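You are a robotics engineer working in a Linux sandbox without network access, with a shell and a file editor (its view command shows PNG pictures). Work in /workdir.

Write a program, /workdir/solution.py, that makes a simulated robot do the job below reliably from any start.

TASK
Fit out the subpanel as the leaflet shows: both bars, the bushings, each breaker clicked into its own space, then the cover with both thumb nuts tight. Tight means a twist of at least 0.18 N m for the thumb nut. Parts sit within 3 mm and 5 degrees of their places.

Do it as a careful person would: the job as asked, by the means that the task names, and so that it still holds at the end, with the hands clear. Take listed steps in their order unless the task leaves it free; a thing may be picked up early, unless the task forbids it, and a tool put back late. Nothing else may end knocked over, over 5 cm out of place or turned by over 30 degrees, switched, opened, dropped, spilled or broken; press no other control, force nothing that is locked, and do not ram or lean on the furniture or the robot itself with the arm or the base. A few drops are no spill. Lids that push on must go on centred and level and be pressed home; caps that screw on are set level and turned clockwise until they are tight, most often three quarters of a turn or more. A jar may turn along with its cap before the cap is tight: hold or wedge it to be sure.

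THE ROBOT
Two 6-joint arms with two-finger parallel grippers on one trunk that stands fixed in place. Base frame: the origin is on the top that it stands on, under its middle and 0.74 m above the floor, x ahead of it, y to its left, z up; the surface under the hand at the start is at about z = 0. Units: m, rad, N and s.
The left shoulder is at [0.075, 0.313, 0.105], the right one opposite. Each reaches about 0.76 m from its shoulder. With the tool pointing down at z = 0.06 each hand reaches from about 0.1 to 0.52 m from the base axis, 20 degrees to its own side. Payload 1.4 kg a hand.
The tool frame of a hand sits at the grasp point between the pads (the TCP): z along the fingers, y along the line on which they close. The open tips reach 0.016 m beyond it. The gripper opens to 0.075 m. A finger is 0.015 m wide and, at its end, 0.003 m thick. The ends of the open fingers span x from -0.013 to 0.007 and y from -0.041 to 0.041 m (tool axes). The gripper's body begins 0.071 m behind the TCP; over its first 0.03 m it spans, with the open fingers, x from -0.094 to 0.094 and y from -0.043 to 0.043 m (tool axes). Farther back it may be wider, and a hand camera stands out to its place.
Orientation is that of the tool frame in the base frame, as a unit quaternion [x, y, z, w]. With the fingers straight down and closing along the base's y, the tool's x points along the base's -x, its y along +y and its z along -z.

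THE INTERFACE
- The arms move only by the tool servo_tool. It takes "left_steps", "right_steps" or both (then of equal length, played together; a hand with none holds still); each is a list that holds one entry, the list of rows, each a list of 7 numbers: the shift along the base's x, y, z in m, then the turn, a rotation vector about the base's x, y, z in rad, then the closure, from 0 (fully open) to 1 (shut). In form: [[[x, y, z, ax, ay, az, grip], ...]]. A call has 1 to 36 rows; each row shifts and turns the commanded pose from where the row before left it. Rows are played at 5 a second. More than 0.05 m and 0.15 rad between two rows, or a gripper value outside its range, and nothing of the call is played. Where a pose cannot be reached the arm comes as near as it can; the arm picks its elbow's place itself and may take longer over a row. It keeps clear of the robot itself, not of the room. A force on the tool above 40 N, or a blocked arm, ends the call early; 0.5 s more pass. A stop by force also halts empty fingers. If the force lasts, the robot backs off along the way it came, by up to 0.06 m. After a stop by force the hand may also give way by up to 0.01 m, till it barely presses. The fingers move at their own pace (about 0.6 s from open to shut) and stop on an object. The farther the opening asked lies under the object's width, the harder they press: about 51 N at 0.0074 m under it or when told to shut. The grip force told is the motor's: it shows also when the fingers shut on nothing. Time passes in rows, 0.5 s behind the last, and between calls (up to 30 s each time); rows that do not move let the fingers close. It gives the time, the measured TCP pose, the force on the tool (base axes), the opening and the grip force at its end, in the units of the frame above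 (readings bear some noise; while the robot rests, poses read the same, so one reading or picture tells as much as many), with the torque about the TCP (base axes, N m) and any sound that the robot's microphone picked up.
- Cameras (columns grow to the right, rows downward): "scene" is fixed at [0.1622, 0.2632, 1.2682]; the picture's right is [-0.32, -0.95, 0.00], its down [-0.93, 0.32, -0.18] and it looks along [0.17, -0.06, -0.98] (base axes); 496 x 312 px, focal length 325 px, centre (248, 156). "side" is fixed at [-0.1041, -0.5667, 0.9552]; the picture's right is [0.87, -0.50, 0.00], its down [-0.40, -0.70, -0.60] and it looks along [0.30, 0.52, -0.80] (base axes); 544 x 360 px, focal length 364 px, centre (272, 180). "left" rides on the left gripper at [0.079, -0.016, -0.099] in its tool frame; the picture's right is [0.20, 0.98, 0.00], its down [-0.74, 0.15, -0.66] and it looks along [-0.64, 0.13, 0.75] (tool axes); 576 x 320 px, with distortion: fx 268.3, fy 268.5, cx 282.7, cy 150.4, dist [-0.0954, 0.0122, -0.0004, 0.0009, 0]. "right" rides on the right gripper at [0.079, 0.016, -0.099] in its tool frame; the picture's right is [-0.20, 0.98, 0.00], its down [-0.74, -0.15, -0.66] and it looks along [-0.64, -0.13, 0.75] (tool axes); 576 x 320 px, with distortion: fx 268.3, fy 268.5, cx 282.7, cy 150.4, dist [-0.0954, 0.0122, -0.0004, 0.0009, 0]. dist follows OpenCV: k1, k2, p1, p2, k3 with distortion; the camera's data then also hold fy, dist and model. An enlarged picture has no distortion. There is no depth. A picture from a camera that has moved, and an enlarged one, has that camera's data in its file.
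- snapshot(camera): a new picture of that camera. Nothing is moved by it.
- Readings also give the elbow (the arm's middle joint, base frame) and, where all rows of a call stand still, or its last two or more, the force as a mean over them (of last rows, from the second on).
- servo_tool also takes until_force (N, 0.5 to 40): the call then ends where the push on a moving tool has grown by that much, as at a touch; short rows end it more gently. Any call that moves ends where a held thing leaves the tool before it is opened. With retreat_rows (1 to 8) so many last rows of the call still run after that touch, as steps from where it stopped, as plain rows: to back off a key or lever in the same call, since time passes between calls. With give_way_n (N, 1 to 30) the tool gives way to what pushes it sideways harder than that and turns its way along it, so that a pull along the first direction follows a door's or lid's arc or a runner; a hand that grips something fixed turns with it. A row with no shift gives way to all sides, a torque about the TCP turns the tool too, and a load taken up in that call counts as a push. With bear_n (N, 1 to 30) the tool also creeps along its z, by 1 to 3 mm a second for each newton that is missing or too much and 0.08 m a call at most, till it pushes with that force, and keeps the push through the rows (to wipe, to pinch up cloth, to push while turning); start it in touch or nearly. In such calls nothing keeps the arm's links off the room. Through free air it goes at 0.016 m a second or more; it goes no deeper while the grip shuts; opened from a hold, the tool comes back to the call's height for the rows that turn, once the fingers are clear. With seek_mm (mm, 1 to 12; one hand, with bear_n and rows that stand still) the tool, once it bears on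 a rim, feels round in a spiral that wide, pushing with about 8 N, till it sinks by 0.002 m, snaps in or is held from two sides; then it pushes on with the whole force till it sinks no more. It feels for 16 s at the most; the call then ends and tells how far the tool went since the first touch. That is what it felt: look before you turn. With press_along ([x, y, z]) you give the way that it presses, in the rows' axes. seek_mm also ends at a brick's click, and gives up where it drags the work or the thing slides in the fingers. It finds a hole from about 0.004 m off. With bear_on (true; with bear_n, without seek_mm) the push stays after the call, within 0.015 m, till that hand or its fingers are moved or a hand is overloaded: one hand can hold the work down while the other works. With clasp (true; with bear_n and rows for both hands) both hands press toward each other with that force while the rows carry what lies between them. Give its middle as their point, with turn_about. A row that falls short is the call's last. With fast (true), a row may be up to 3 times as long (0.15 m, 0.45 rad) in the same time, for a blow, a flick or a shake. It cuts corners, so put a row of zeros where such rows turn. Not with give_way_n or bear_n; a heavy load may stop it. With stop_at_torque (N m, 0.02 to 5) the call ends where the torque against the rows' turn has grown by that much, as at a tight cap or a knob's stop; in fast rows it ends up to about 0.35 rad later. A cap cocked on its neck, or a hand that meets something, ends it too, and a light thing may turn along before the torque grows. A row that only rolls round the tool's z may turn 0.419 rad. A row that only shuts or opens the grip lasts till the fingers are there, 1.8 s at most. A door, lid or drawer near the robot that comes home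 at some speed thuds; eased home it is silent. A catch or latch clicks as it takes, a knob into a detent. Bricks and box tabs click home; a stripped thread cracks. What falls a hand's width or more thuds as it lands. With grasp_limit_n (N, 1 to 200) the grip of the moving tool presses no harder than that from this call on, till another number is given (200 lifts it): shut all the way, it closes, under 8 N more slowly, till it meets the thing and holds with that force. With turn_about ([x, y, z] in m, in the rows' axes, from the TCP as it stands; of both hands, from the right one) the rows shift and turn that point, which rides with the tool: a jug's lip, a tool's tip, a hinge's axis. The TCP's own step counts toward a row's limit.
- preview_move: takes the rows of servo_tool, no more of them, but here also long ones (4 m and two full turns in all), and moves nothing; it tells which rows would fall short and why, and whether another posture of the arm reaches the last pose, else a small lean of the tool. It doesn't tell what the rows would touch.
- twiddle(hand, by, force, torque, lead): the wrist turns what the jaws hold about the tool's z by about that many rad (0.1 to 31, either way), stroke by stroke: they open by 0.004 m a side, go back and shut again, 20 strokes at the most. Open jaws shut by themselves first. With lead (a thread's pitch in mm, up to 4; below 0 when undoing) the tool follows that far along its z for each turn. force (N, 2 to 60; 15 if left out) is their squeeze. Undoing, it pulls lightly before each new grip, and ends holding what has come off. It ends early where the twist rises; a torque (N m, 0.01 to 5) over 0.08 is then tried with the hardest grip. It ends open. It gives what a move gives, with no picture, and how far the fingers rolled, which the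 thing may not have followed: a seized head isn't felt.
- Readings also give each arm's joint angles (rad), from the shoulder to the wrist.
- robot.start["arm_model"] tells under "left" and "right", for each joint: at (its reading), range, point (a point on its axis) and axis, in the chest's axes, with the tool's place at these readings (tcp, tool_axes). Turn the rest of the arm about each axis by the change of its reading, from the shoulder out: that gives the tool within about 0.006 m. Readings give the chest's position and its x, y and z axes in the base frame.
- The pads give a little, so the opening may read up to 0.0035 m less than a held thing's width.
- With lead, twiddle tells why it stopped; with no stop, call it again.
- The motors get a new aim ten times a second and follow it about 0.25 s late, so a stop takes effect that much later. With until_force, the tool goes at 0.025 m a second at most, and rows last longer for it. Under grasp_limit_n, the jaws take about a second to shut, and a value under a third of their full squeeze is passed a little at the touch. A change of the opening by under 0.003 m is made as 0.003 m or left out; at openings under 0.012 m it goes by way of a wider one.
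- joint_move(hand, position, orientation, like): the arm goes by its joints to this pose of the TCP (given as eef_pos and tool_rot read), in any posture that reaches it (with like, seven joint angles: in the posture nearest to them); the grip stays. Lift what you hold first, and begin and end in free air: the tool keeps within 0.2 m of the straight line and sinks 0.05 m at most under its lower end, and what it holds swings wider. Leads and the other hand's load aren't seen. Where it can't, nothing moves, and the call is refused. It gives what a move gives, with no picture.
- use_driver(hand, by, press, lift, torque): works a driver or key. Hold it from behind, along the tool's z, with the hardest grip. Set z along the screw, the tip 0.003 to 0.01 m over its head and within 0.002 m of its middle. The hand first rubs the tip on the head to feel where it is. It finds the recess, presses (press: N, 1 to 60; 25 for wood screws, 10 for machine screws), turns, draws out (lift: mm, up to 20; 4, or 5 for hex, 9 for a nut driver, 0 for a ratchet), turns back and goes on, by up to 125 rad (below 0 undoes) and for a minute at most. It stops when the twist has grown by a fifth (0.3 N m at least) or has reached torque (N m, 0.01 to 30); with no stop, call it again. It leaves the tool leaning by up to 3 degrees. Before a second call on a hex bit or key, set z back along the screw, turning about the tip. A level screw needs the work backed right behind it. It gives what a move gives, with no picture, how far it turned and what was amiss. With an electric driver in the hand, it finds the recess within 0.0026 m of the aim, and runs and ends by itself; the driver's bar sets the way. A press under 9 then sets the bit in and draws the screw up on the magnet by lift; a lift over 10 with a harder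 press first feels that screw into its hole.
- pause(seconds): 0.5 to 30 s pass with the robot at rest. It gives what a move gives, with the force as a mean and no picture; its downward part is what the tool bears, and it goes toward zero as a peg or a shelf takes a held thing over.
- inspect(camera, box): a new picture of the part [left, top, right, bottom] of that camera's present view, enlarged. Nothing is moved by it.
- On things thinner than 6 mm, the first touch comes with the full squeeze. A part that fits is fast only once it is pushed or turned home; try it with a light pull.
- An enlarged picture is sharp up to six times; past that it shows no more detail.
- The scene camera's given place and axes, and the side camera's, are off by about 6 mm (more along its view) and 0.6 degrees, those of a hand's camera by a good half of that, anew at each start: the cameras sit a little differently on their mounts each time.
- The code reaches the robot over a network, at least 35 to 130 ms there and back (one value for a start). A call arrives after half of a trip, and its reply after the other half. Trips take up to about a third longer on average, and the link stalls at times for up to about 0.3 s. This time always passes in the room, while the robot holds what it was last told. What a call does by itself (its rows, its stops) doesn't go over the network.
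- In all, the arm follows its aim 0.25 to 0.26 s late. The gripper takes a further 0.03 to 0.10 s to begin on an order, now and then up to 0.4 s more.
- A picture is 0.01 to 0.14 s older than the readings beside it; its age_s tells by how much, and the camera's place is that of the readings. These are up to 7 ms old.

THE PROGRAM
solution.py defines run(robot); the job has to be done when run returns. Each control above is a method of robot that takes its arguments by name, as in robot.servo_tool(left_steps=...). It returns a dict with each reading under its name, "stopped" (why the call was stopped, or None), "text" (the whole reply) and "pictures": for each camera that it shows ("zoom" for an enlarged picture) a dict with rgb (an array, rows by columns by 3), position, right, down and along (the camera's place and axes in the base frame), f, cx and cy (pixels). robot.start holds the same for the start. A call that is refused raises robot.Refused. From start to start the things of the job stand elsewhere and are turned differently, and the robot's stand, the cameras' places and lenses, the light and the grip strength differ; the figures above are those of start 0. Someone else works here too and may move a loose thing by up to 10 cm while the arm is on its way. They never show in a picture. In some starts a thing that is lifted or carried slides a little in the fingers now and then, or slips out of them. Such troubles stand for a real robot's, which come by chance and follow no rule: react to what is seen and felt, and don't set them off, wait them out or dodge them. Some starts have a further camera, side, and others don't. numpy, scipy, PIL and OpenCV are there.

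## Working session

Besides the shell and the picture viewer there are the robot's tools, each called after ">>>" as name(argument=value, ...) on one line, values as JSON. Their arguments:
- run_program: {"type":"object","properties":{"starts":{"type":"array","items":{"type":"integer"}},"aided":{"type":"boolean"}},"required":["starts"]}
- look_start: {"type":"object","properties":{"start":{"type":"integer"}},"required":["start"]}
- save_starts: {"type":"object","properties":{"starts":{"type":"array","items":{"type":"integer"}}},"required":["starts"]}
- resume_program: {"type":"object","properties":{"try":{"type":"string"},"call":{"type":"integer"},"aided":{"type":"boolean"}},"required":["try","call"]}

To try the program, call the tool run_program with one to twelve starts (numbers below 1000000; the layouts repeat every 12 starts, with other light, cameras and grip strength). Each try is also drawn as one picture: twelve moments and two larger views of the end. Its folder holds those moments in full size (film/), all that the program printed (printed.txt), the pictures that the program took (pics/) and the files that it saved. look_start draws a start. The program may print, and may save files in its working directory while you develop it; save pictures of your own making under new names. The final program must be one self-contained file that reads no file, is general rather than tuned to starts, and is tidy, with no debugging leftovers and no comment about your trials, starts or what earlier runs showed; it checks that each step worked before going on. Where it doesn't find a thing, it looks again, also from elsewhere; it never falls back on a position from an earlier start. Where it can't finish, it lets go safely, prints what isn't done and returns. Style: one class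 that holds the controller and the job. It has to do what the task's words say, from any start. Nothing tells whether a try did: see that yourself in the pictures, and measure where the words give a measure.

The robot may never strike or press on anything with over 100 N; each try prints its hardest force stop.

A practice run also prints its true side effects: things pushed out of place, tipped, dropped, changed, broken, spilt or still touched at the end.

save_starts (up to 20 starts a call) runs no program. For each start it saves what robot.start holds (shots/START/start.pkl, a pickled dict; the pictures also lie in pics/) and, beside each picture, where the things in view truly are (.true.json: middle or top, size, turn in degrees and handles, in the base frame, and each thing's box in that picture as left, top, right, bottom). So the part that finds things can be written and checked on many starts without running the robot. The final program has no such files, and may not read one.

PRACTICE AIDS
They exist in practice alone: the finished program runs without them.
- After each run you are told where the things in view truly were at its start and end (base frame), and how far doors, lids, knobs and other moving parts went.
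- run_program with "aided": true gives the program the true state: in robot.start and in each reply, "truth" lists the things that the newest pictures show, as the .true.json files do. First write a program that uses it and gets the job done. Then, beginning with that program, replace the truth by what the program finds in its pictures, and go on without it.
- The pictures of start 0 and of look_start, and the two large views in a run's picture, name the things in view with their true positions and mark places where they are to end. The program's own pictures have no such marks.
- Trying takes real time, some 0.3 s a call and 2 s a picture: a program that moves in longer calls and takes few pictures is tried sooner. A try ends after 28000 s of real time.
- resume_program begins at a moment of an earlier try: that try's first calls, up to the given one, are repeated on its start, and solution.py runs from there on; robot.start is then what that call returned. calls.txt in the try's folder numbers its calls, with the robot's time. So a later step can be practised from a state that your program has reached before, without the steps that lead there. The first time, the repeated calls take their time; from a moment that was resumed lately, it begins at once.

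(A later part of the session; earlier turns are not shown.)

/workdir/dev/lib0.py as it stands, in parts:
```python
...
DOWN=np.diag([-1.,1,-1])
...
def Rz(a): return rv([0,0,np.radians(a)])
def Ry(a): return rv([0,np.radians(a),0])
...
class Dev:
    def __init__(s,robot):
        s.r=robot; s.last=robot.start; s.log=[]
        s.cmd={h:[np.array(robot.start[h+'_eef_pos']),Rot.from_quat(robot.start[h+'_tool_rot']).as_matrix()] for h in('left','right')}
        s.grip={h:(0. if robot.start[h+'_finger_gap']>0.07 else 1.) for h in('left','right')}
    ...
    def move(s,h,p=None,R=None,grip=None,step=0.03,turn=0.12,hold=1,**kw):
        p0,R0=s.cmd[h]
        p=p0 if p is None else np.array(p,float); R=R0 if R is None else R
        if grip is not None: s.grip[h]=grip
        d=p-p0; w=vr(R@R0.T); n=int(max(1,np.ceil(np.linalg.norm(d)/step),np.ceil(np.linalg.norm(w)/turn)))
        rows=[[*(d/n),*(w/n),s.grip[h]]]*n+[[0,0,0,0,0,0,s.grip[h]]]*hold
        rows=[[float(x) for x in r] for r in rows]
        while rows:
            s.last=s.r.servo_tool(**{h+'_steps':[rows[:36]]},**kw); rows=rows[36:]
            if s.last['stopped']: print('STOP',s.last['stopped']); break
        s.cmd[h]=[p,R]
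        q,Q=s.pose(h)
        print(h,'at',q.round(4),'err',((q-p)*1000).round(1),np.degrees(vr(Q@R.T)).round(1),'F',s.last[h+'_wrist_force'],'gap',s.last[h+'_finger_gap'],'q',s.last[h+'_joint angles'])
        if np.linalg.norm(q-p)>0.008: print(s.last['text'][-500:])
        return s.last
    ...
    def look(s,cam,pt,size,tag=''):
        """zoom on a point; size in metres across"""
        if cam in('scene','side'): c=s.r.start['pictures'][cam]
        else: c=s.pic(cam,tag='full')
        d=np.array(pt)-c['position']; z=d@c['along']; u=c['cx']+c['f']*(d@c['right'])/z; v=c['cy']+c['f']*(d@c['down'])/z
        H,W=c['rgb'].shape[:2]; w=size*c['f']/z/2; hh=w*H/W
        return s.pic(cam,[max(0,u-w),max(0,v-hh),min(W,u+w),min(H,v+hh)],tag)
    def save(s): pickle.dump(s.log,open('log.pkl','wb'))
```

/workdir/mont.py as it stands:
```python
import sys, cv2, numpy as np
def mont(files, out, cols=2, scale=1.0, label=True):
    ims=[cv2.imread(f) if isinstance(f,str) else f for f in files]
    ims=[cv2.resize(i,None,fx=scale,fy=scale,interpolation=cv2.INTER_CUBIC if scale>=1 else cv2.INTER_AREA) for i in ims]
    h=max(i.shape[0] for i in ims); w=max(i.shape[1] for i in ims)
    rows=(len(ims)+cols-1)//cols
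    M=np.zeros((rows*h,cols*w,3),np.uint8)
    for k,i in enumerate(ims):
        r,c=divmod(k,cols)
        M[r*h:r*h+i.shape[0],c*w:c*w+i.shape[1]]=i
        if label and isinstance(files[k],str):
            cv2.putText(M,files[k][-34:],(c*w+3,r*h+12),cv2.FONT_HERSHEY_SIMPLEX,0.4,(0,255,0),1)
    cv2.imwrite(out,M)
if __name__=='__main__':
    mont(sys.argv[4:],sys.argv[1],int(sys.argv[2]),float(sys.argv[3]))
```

View /workdir/v/a.png

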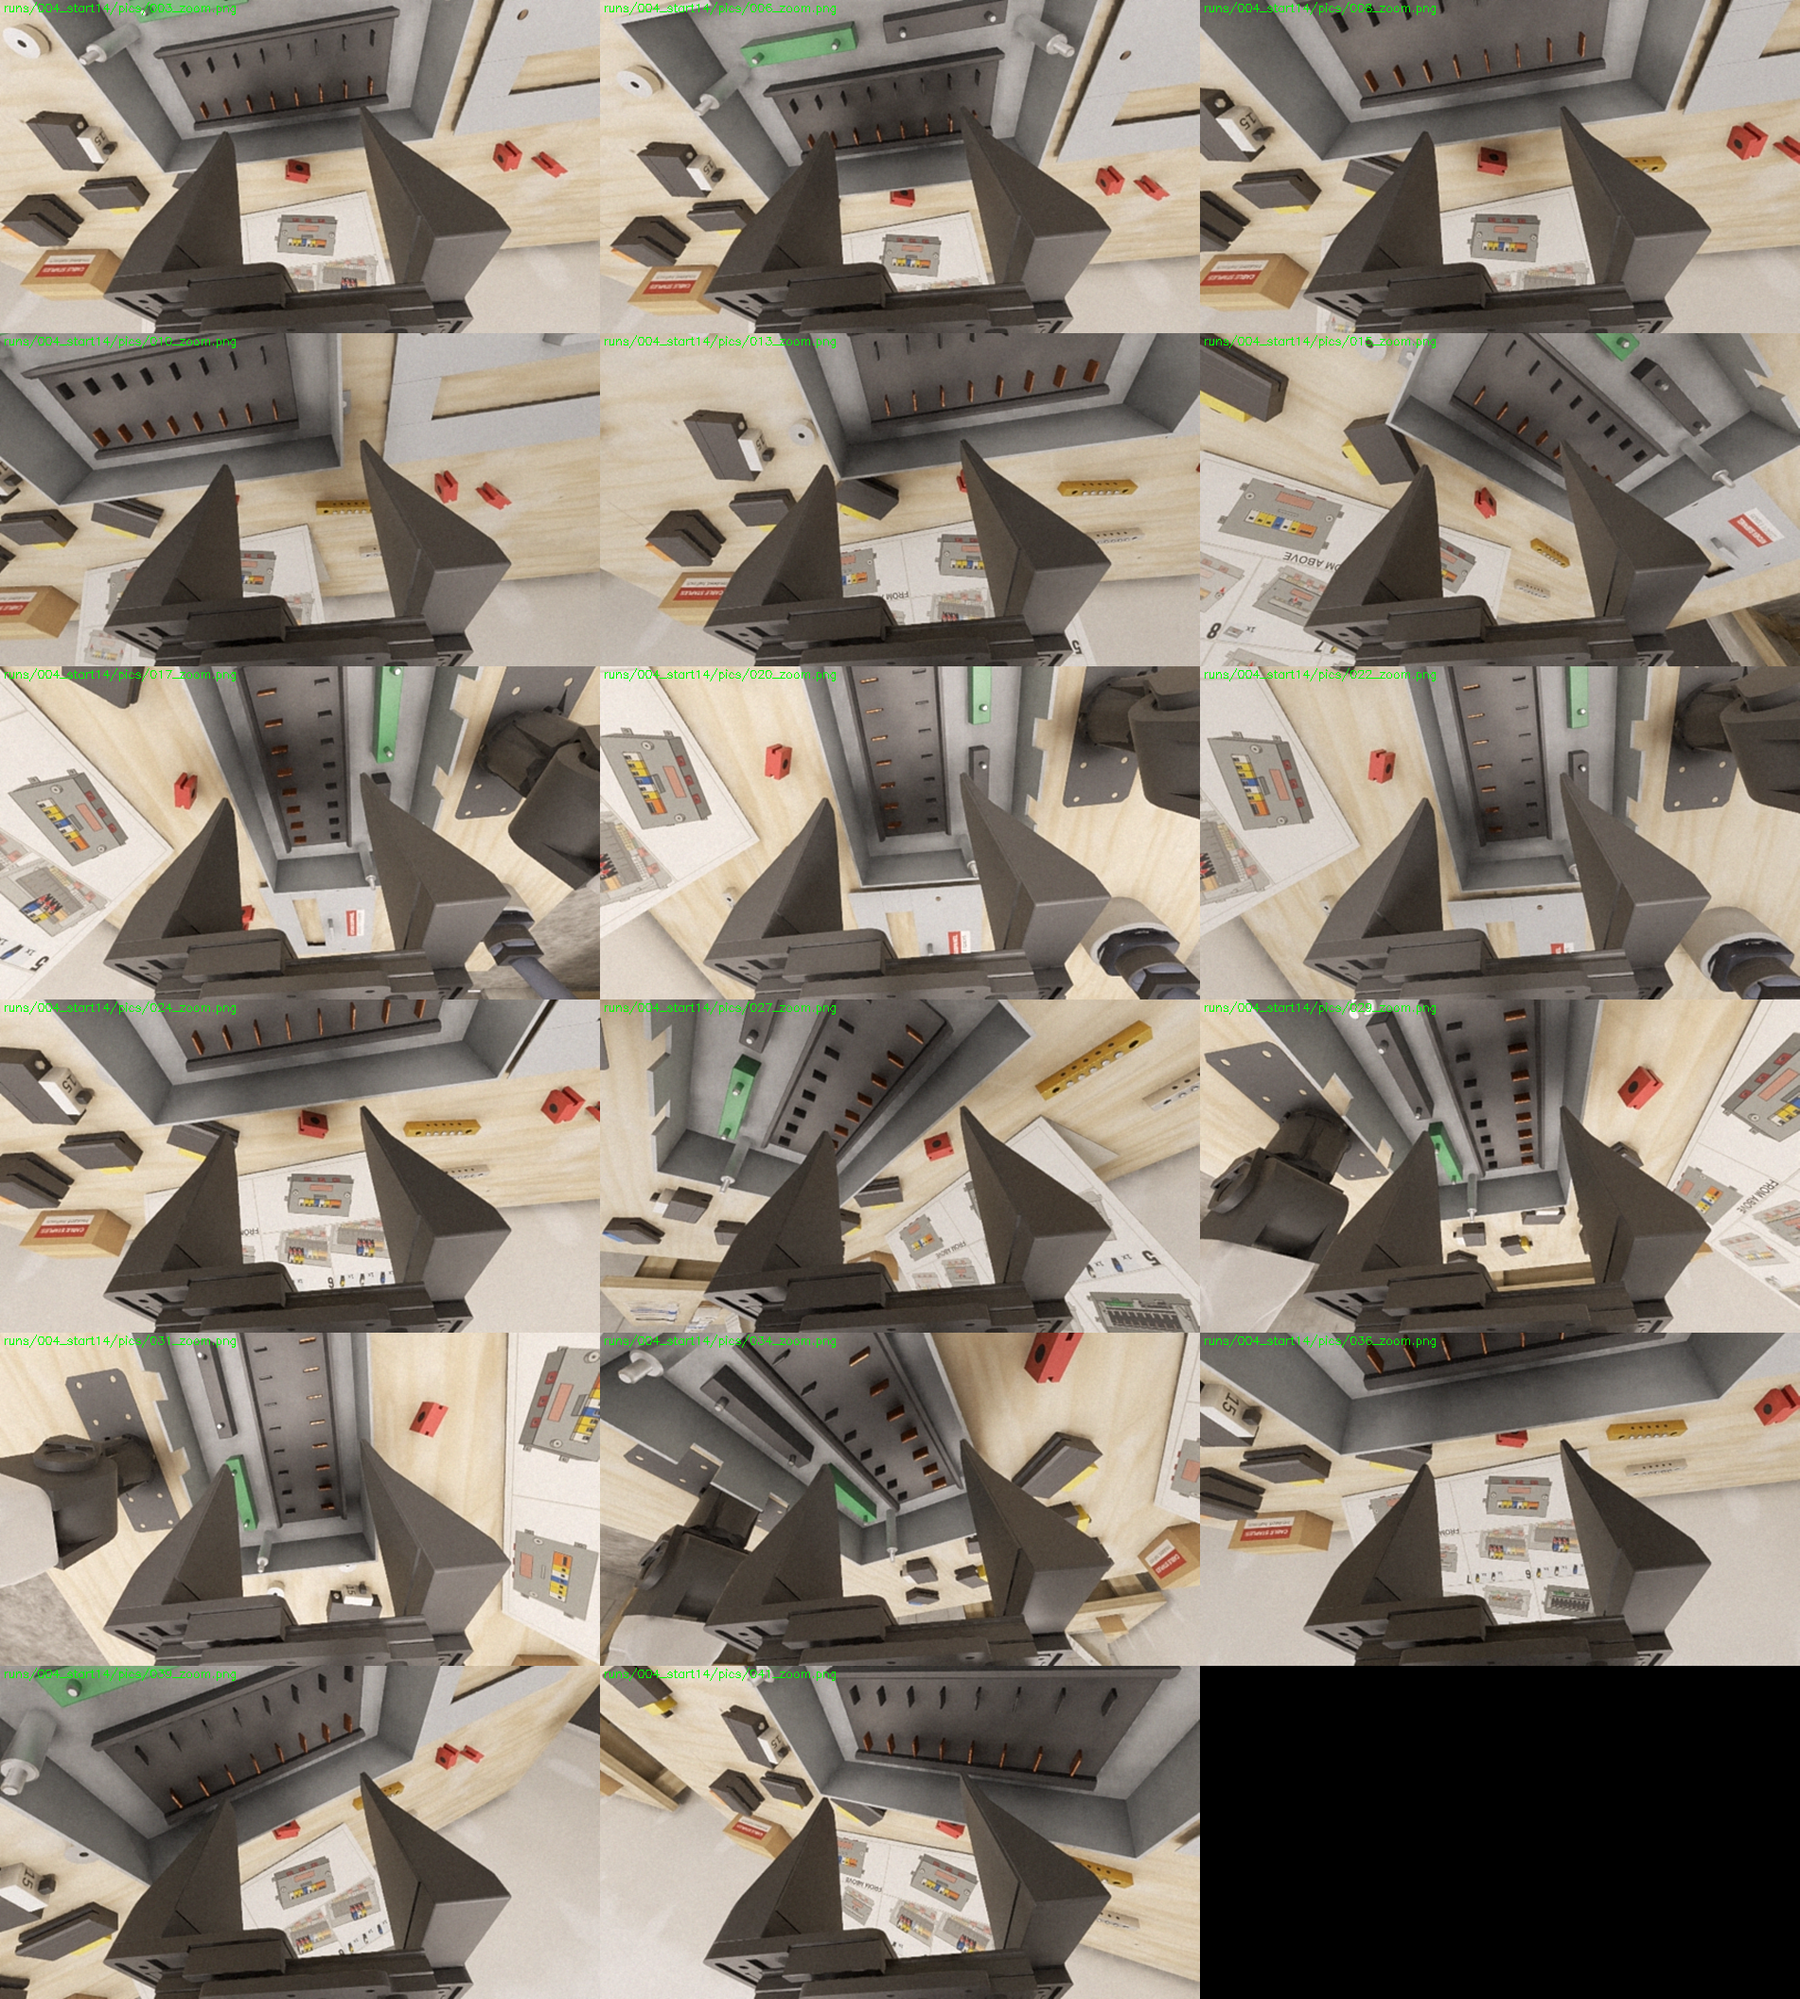

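```bash
cd /workdir; sed -i "s/^        print(h,'at'/        if s.verbose: print(h,'at'/; s/print(s.last\['text'\]\[-500:\])/print('short',(q-p).round(3))/; s/s.r=robot; s.last/s.verbose=False; s.r=robot; s.last/" dev/lib0.py
python3 mont.py v/a.png 3 1.25 $(ls runs/004_start14/pics/*zoom.png | tail -8)
cat > solution.py <<'EOF'
import sys; sys.path.insert(0,'/workdir/dev')
from lib0 import *
def run(robot):
    d=Dev(robot); h='right'
    def see(pt,size,yaws,tag,z=0.075,back=0.0):
        for yaw in yaws:
            p=np.array([pt[0],pt[1],0])+Rz(yaw)@[-back,0,0]; p[2]=z
            d.move(h,[*d.cmd[h][0][:2],0.11]); d.move(h,[*p[:2],0.11],Rz(yaw)@DOWN); d.move(h,p)
            d.look(h,pt,size,tag)
    see([0.156,-0.631,0.012],0.17,[-150,-90,-20,25],'white',z=0.06,back=0.0)
    see([0.316,-0.561,0.012],0.17,[-140,-60,0,55],'white2',z=0.06)
    see([0.202,-0.523,0.008],0.07,[-100,0],'nut',z=0.04)
    see([0.411,-0.304,0.013],0.09,[-100,-30,30,100],'bush',z=0.05)
    see([0.454,-0.141,0.008],0.16,[-40,0,90],'bar',z=0.05)
    d.move(h,[0.35,-0.2,0.12],DOWN); d.move(h,[0.36,-0.6,0.12],Rz(-40)@Ry(-15)@DOWN)
    for yaw,p in((-45,[0.41,-0.70,0.09]),(-10,[0.40,-0.73,0.09]),(-90,[0.44,-0.68,0.09])):
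        d.move(h,p,Rz(-45)@Ry(-28)@Rz(yaw+45)@DOWN); d.look(h,[0.44,-0.727,0.025],0.2,'orange')
    d.save()
EOF
```

```text
(no output)
```

View /workdir/v/a.png

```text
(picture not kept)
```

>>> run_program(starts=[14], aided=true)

```text
start 14: the program ran to its end; ended at 110 s after 96 calls; force stops 0; side effects: none; picture: runs/005_start14/film.png
truly, at the start (base frame, m): neutral bar middle [0.574, -0.076, 0.008], turned 90.0 degrees; ground bar middle [0.454, -0.141, 0.008], turned 82.0 degrees; cable bushing middle [0.433, -0.017, 0.013], turned 13.0 degrees; cable bushing middle [0.461, 0.051, 0.013], turned 51.0 degrees; cable bushing middle [0.411, -0.304, 0.013], turned 63.0 degrees; subpanel cover middle [0.285, 0.045, 0.023], turned -90.0 degrees; orange double breaker middle [0.44, -0.727, 0.025], turned 85.0 degrees; yellow breaker middle [0.254, -0.728, 0.012], turned -168.0 degrees; white breaker middle [0.156, -0.631, 0.012], turned -7.0 degrees; blue breaker middle [0.088, -0.795, 0.012], turned 29.0 degrees; yellow breaker middle [0.421, -0.581, 0.012], turned 178.0 degrees; yellow breaker middle [0.417, -0.447, 0.012], turned 137.0 degrees; white breaker middle [0.316, -0.561, 0.012], turned -104.0 degrees; thumb nut middle [0.202, -0.523, 0.008], turned 73.0 degrees; thumb nut middle [0.311, -0.484, 0.008], turned -76.0 degrees
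truly, at the end (base frame, m): neutral bar middle [0.574, -0.076, 0.008], turned 90.0 degrees; ground bar middle [0.454, -0.141, 0.008], turned 82.0 degrees; cable bushing middle [0.433, -0.017, 0.013], turned 13.0 degrees; cable bushing middle [0.461, 0.051, 0.013], turned 51.0 degrees; cable bushing middle [0.411, -0.304, 0.013], turned 63.0 degrees; subpanel cover middle [0.285, 0.045, 0.023], turned -90.0 degrees; orange double breaker middle [0.44, -0.727, 0.025], turned 85.0 degrees; yellow breaker middle [0.254, -0.728, 0.012], turned -168.0 degrees; white breaker middle [0.156, -0.631, 0.012], turned -7.0 degrees; blue breaker middle [0.088, -0.795, 0.012], turned 29.0 degrees; yellow breaker middle [0.421, -0.581, 0.012], turned 178.0 degrees; yellow breaker middle [0.417, -0.447, 0.012], turned 137.0 degrees; white breaker middle [0.316, -0.561, 0.012], turned -104.0 degrees; thumb nut middle [0.202, -0.523, 0.008], turned 73.0 degrees; thumb nut middle [0.311, -0.484, 0.008], turned -76.0 degrees; cable staple carton middle [0.62, -0.8, 0.035], turned -99.0 degrees
short [ 0.003  0.002 -0.008]
short [ 0.002  0.005 -0.009]
short [-0.001  0.004 -0.007]
short [-0.011 -0.014 -0.008]
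```

```bash
cd /workdir; python3 mont.py v/b.png 3 1.1 $(ls runs/005*/pics/*zoom.png | head -10); python3 mont.py v/c.png 3 1.1 $(ls runs/005*/pics/*zoom.png | tail -10)
```

```text
(no output)
```

View /workdir/v/b.png

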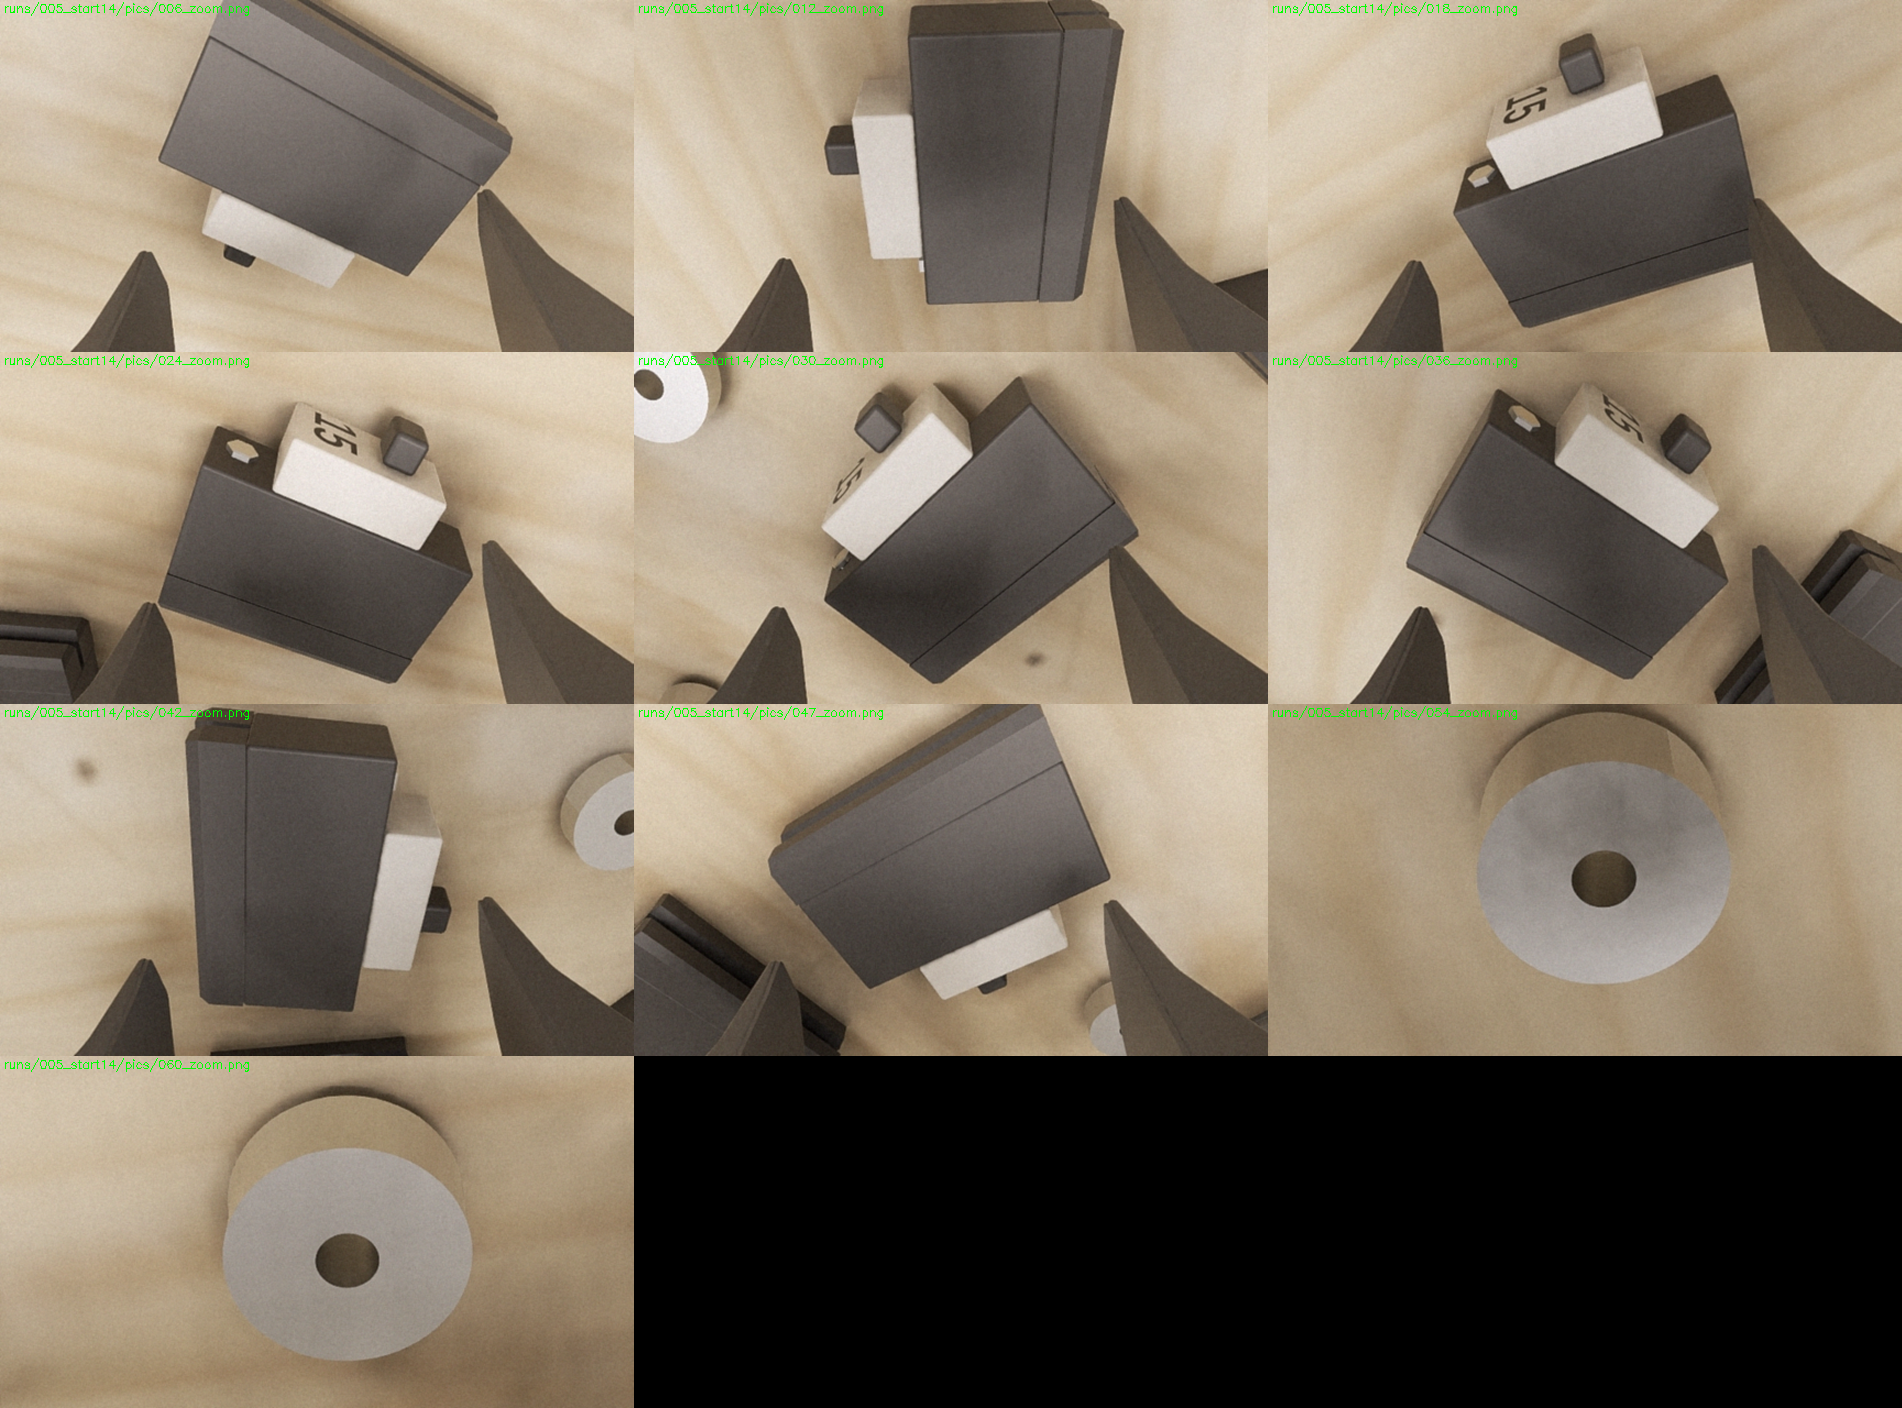

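View /workdir/v/c.png

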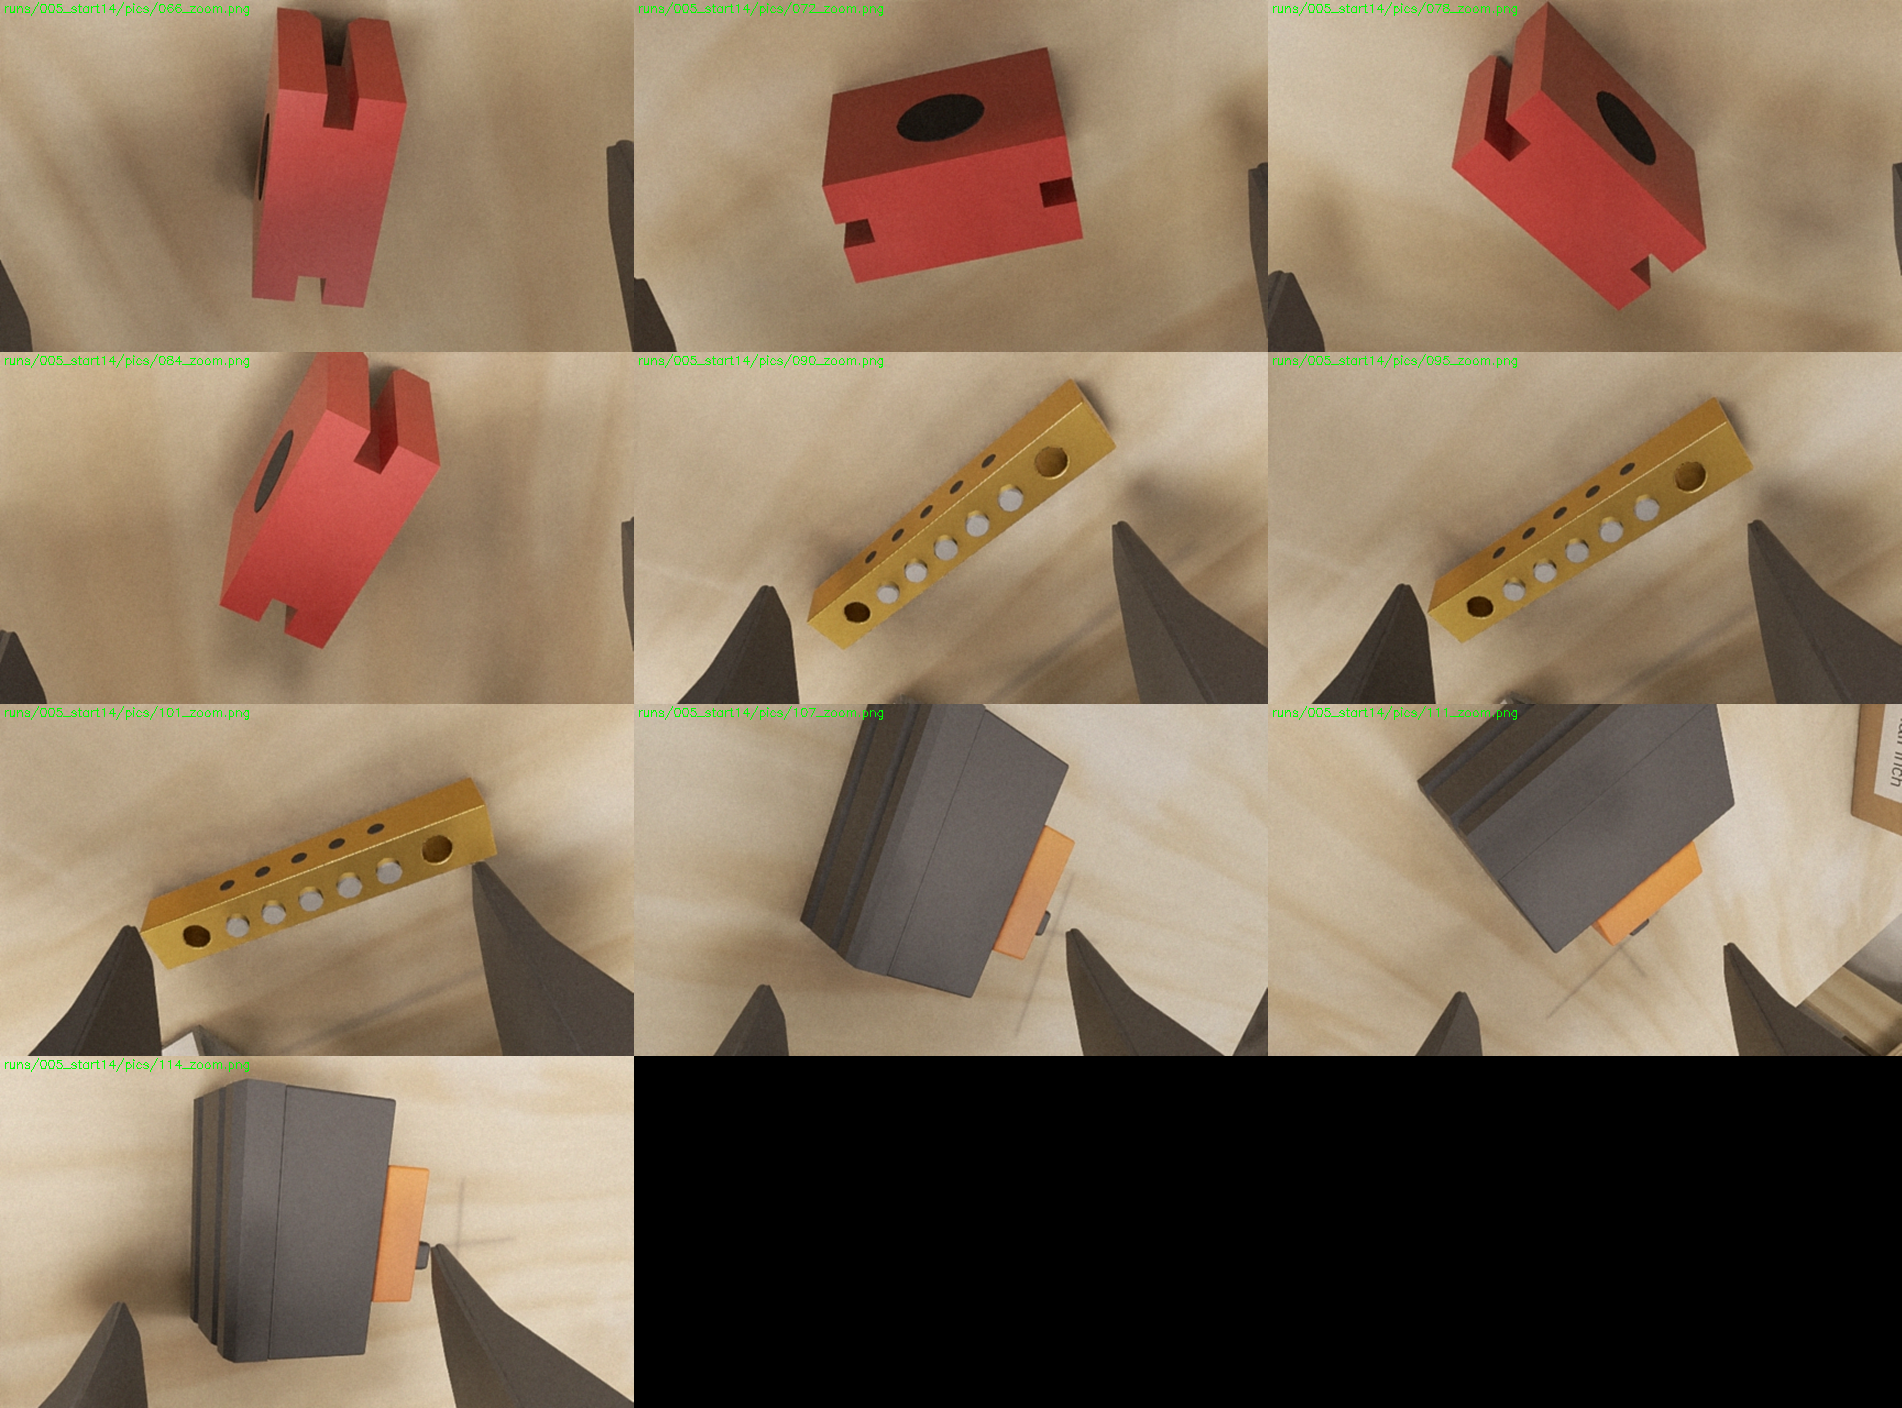

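```bash
cd /workdir; cat > dev/ortho.py <<'EOF'
import numpy as np, cv2, pickle
def proj(p,X):
    d=X-p['position']; z=d@p['along']
    return np.stack([p['cx']+p['f']*(d@p['right'])/z,p['cy']+p['f']*(d@p['down'])/z],-1)
def back(p,u,v,z):
    d=p['along']+p['right']*(u-p['cx'])/p['f']+p['down']*(v-p['cy'])/p['f']
    return p['position']+d*(z-p['position'][2])/d[2]
EOF
python3 - <<'EOF'
import sys; sys.path.insert(0,'/workdir/dev')
from ortho import *
L=pickle.load(open('runs/004_start14/log.pkl','rb'))
sc=L[17]['pic']; sd=L[21]['pic']; 
np.set_printoptions(precision=4,suppress=True)
def tri(obs):
    A=np.zeros((3,3));b=np.zeros(3)
    for p,u,v in obs:
        d=p['along']+p['right']*(u-p['cx'])/p['f']+p['down']*(v-p['cy'])/p['f']; d/=np.linalg.norm(d)
        M=np.eye(3)-np.outer(d,d);A+=M;b+=M@p['position']
    return np.linalg.solve(A,b)
s=1.25
print(tri([(sc,473/s,65/s),(sd,(1191-680)/s,(737-450)/s)]), tri([(sc,119/s,114/s),(sd,(1080-680)/s,(551-450)/s)]))
for z in(0.06,):
    a=back(sc,119/s,114/s,z);b=back(sc,473/s,65/s,z);c=back(sc,142/s,341/s,z)
    print(a,b,c,np.linalg.norm(a-b),np.linalg.norm(a-c))
ey=(a-b)/np.linalg.norm(a-b); ex=np.array([ey[1],-ey[0],0]); o=(b+c)/2
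print(o,np.degrees(np.arctan2(ex[1],ex[0])))
def loc(p,u,v,z):
    X=back(p,u/s,v/s,z)-o; return np.array([X@ex,X@ey,z])
for n,u,v,z in [('blade0',197,170,.018),('blade7',415,139,.018),('rib0',204,226,.018),('rail',171,152,.016),('rail',433,115,.016),('rail',183,252,.016),('pin',210,285,.028),('pin',291,273,.028),('pin',356,264,.028),('base',193,282,.02),('base',307,266,.02),('base',309,282,.02),('stud',158,258,.075),('notch',228,328,.06),('notch',256,324,.06),('notch',316,315,.06),('notch',344,311,.06),('floor',130,139,0.002)]:
    print(n,loc(sc,u,v,z))
cv=L[20]['pic']
P=[back(cv,u/s,(v-450)/s,0.014) for u,v in[(93,558),(489,504),(514,750),(104,810),(156,613),(437,572),(441,626),(157,668),(129,723),(477,673)]]
o=np.mean(P[:4],0); ey=(P[0]-P[1]+P[3]-P[2]); ey/=np.linalg.norm(ey); ex=np.array([ey[1],-ey[0],0])
for X in P: print(np.array([(X-o)@ex,(X-o)@ey]))
for u,v in[(256,665),(340,654)]:
    X=back(cv,u/s,(v-450)/s,0.034);print(np.array([(X-o)@ex,(X-o)@ey]))
import mont
mont.mont([L[i]['pic']['rgb'][...,::-1] for i in(1,10,6,7)],'v/a.png',2,1.7)
EOF
```

```text
[ 0.3434 -0.4364  0.0531] [ 0.3432 -0.1471  0.0534]
[ 0.3405 -0.1475  0.06  ] [ 0.3401 -0.4356  0.06  ] [ 0.1514 -0.145   0.06  ] 0.28802005347761256 0.1891590344447578
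[ 0.2457 -0.2903  0.06  ] -0.08178641678634065
blade0 [0.0533 0.0881 0.018 ]
blade7 [ 0.0536 -0.0921  0.018 ]
rib0 [0.0047 0.0882 0.018 ]
rail [0.0727 0.1074 0.016 ]
rail [ 0.0731 -0.1102  0.016 ]
rail [-0.0139  0.1077  0.016 ]
pin [-0.0482  0.0891  0.028 ]
pin [-0.0478  0.0241  0.028 ]
pin [-0.0481 -0.0282  0.028 ]
base [-0.0413  0.1025  0.02  ]
base [-0.0415  0.0106  0.02  ]
base [-0.055   0.0108  0.02  ]
stud [-0.0348  0.1246  0.075 ]
notch [-0.0941  0.0784  0.06  ]
notch [-0.0941  0.0566  0.06  ]
notch [-0.0939  0.0097  0.06  ]
notch [-0.0939 -0.0122  0.06  ]
floor [0.0944 0.1404 0.002 ]
[0.097 0.148]
[ 0.0964 -0.1475]
[-0.0964 -0.1472]
[-0.097   0.1467]
[0.0467 0.1035]
[ 0.048  -0.1042]
[ 0.0054 -0.1034]
[0.0039 0.1046]
[-0.0349  0.1265]
[-0.0346 -0.1262]
[-0.0115  0.0286]
[-0.0122 -0.032 ]
```

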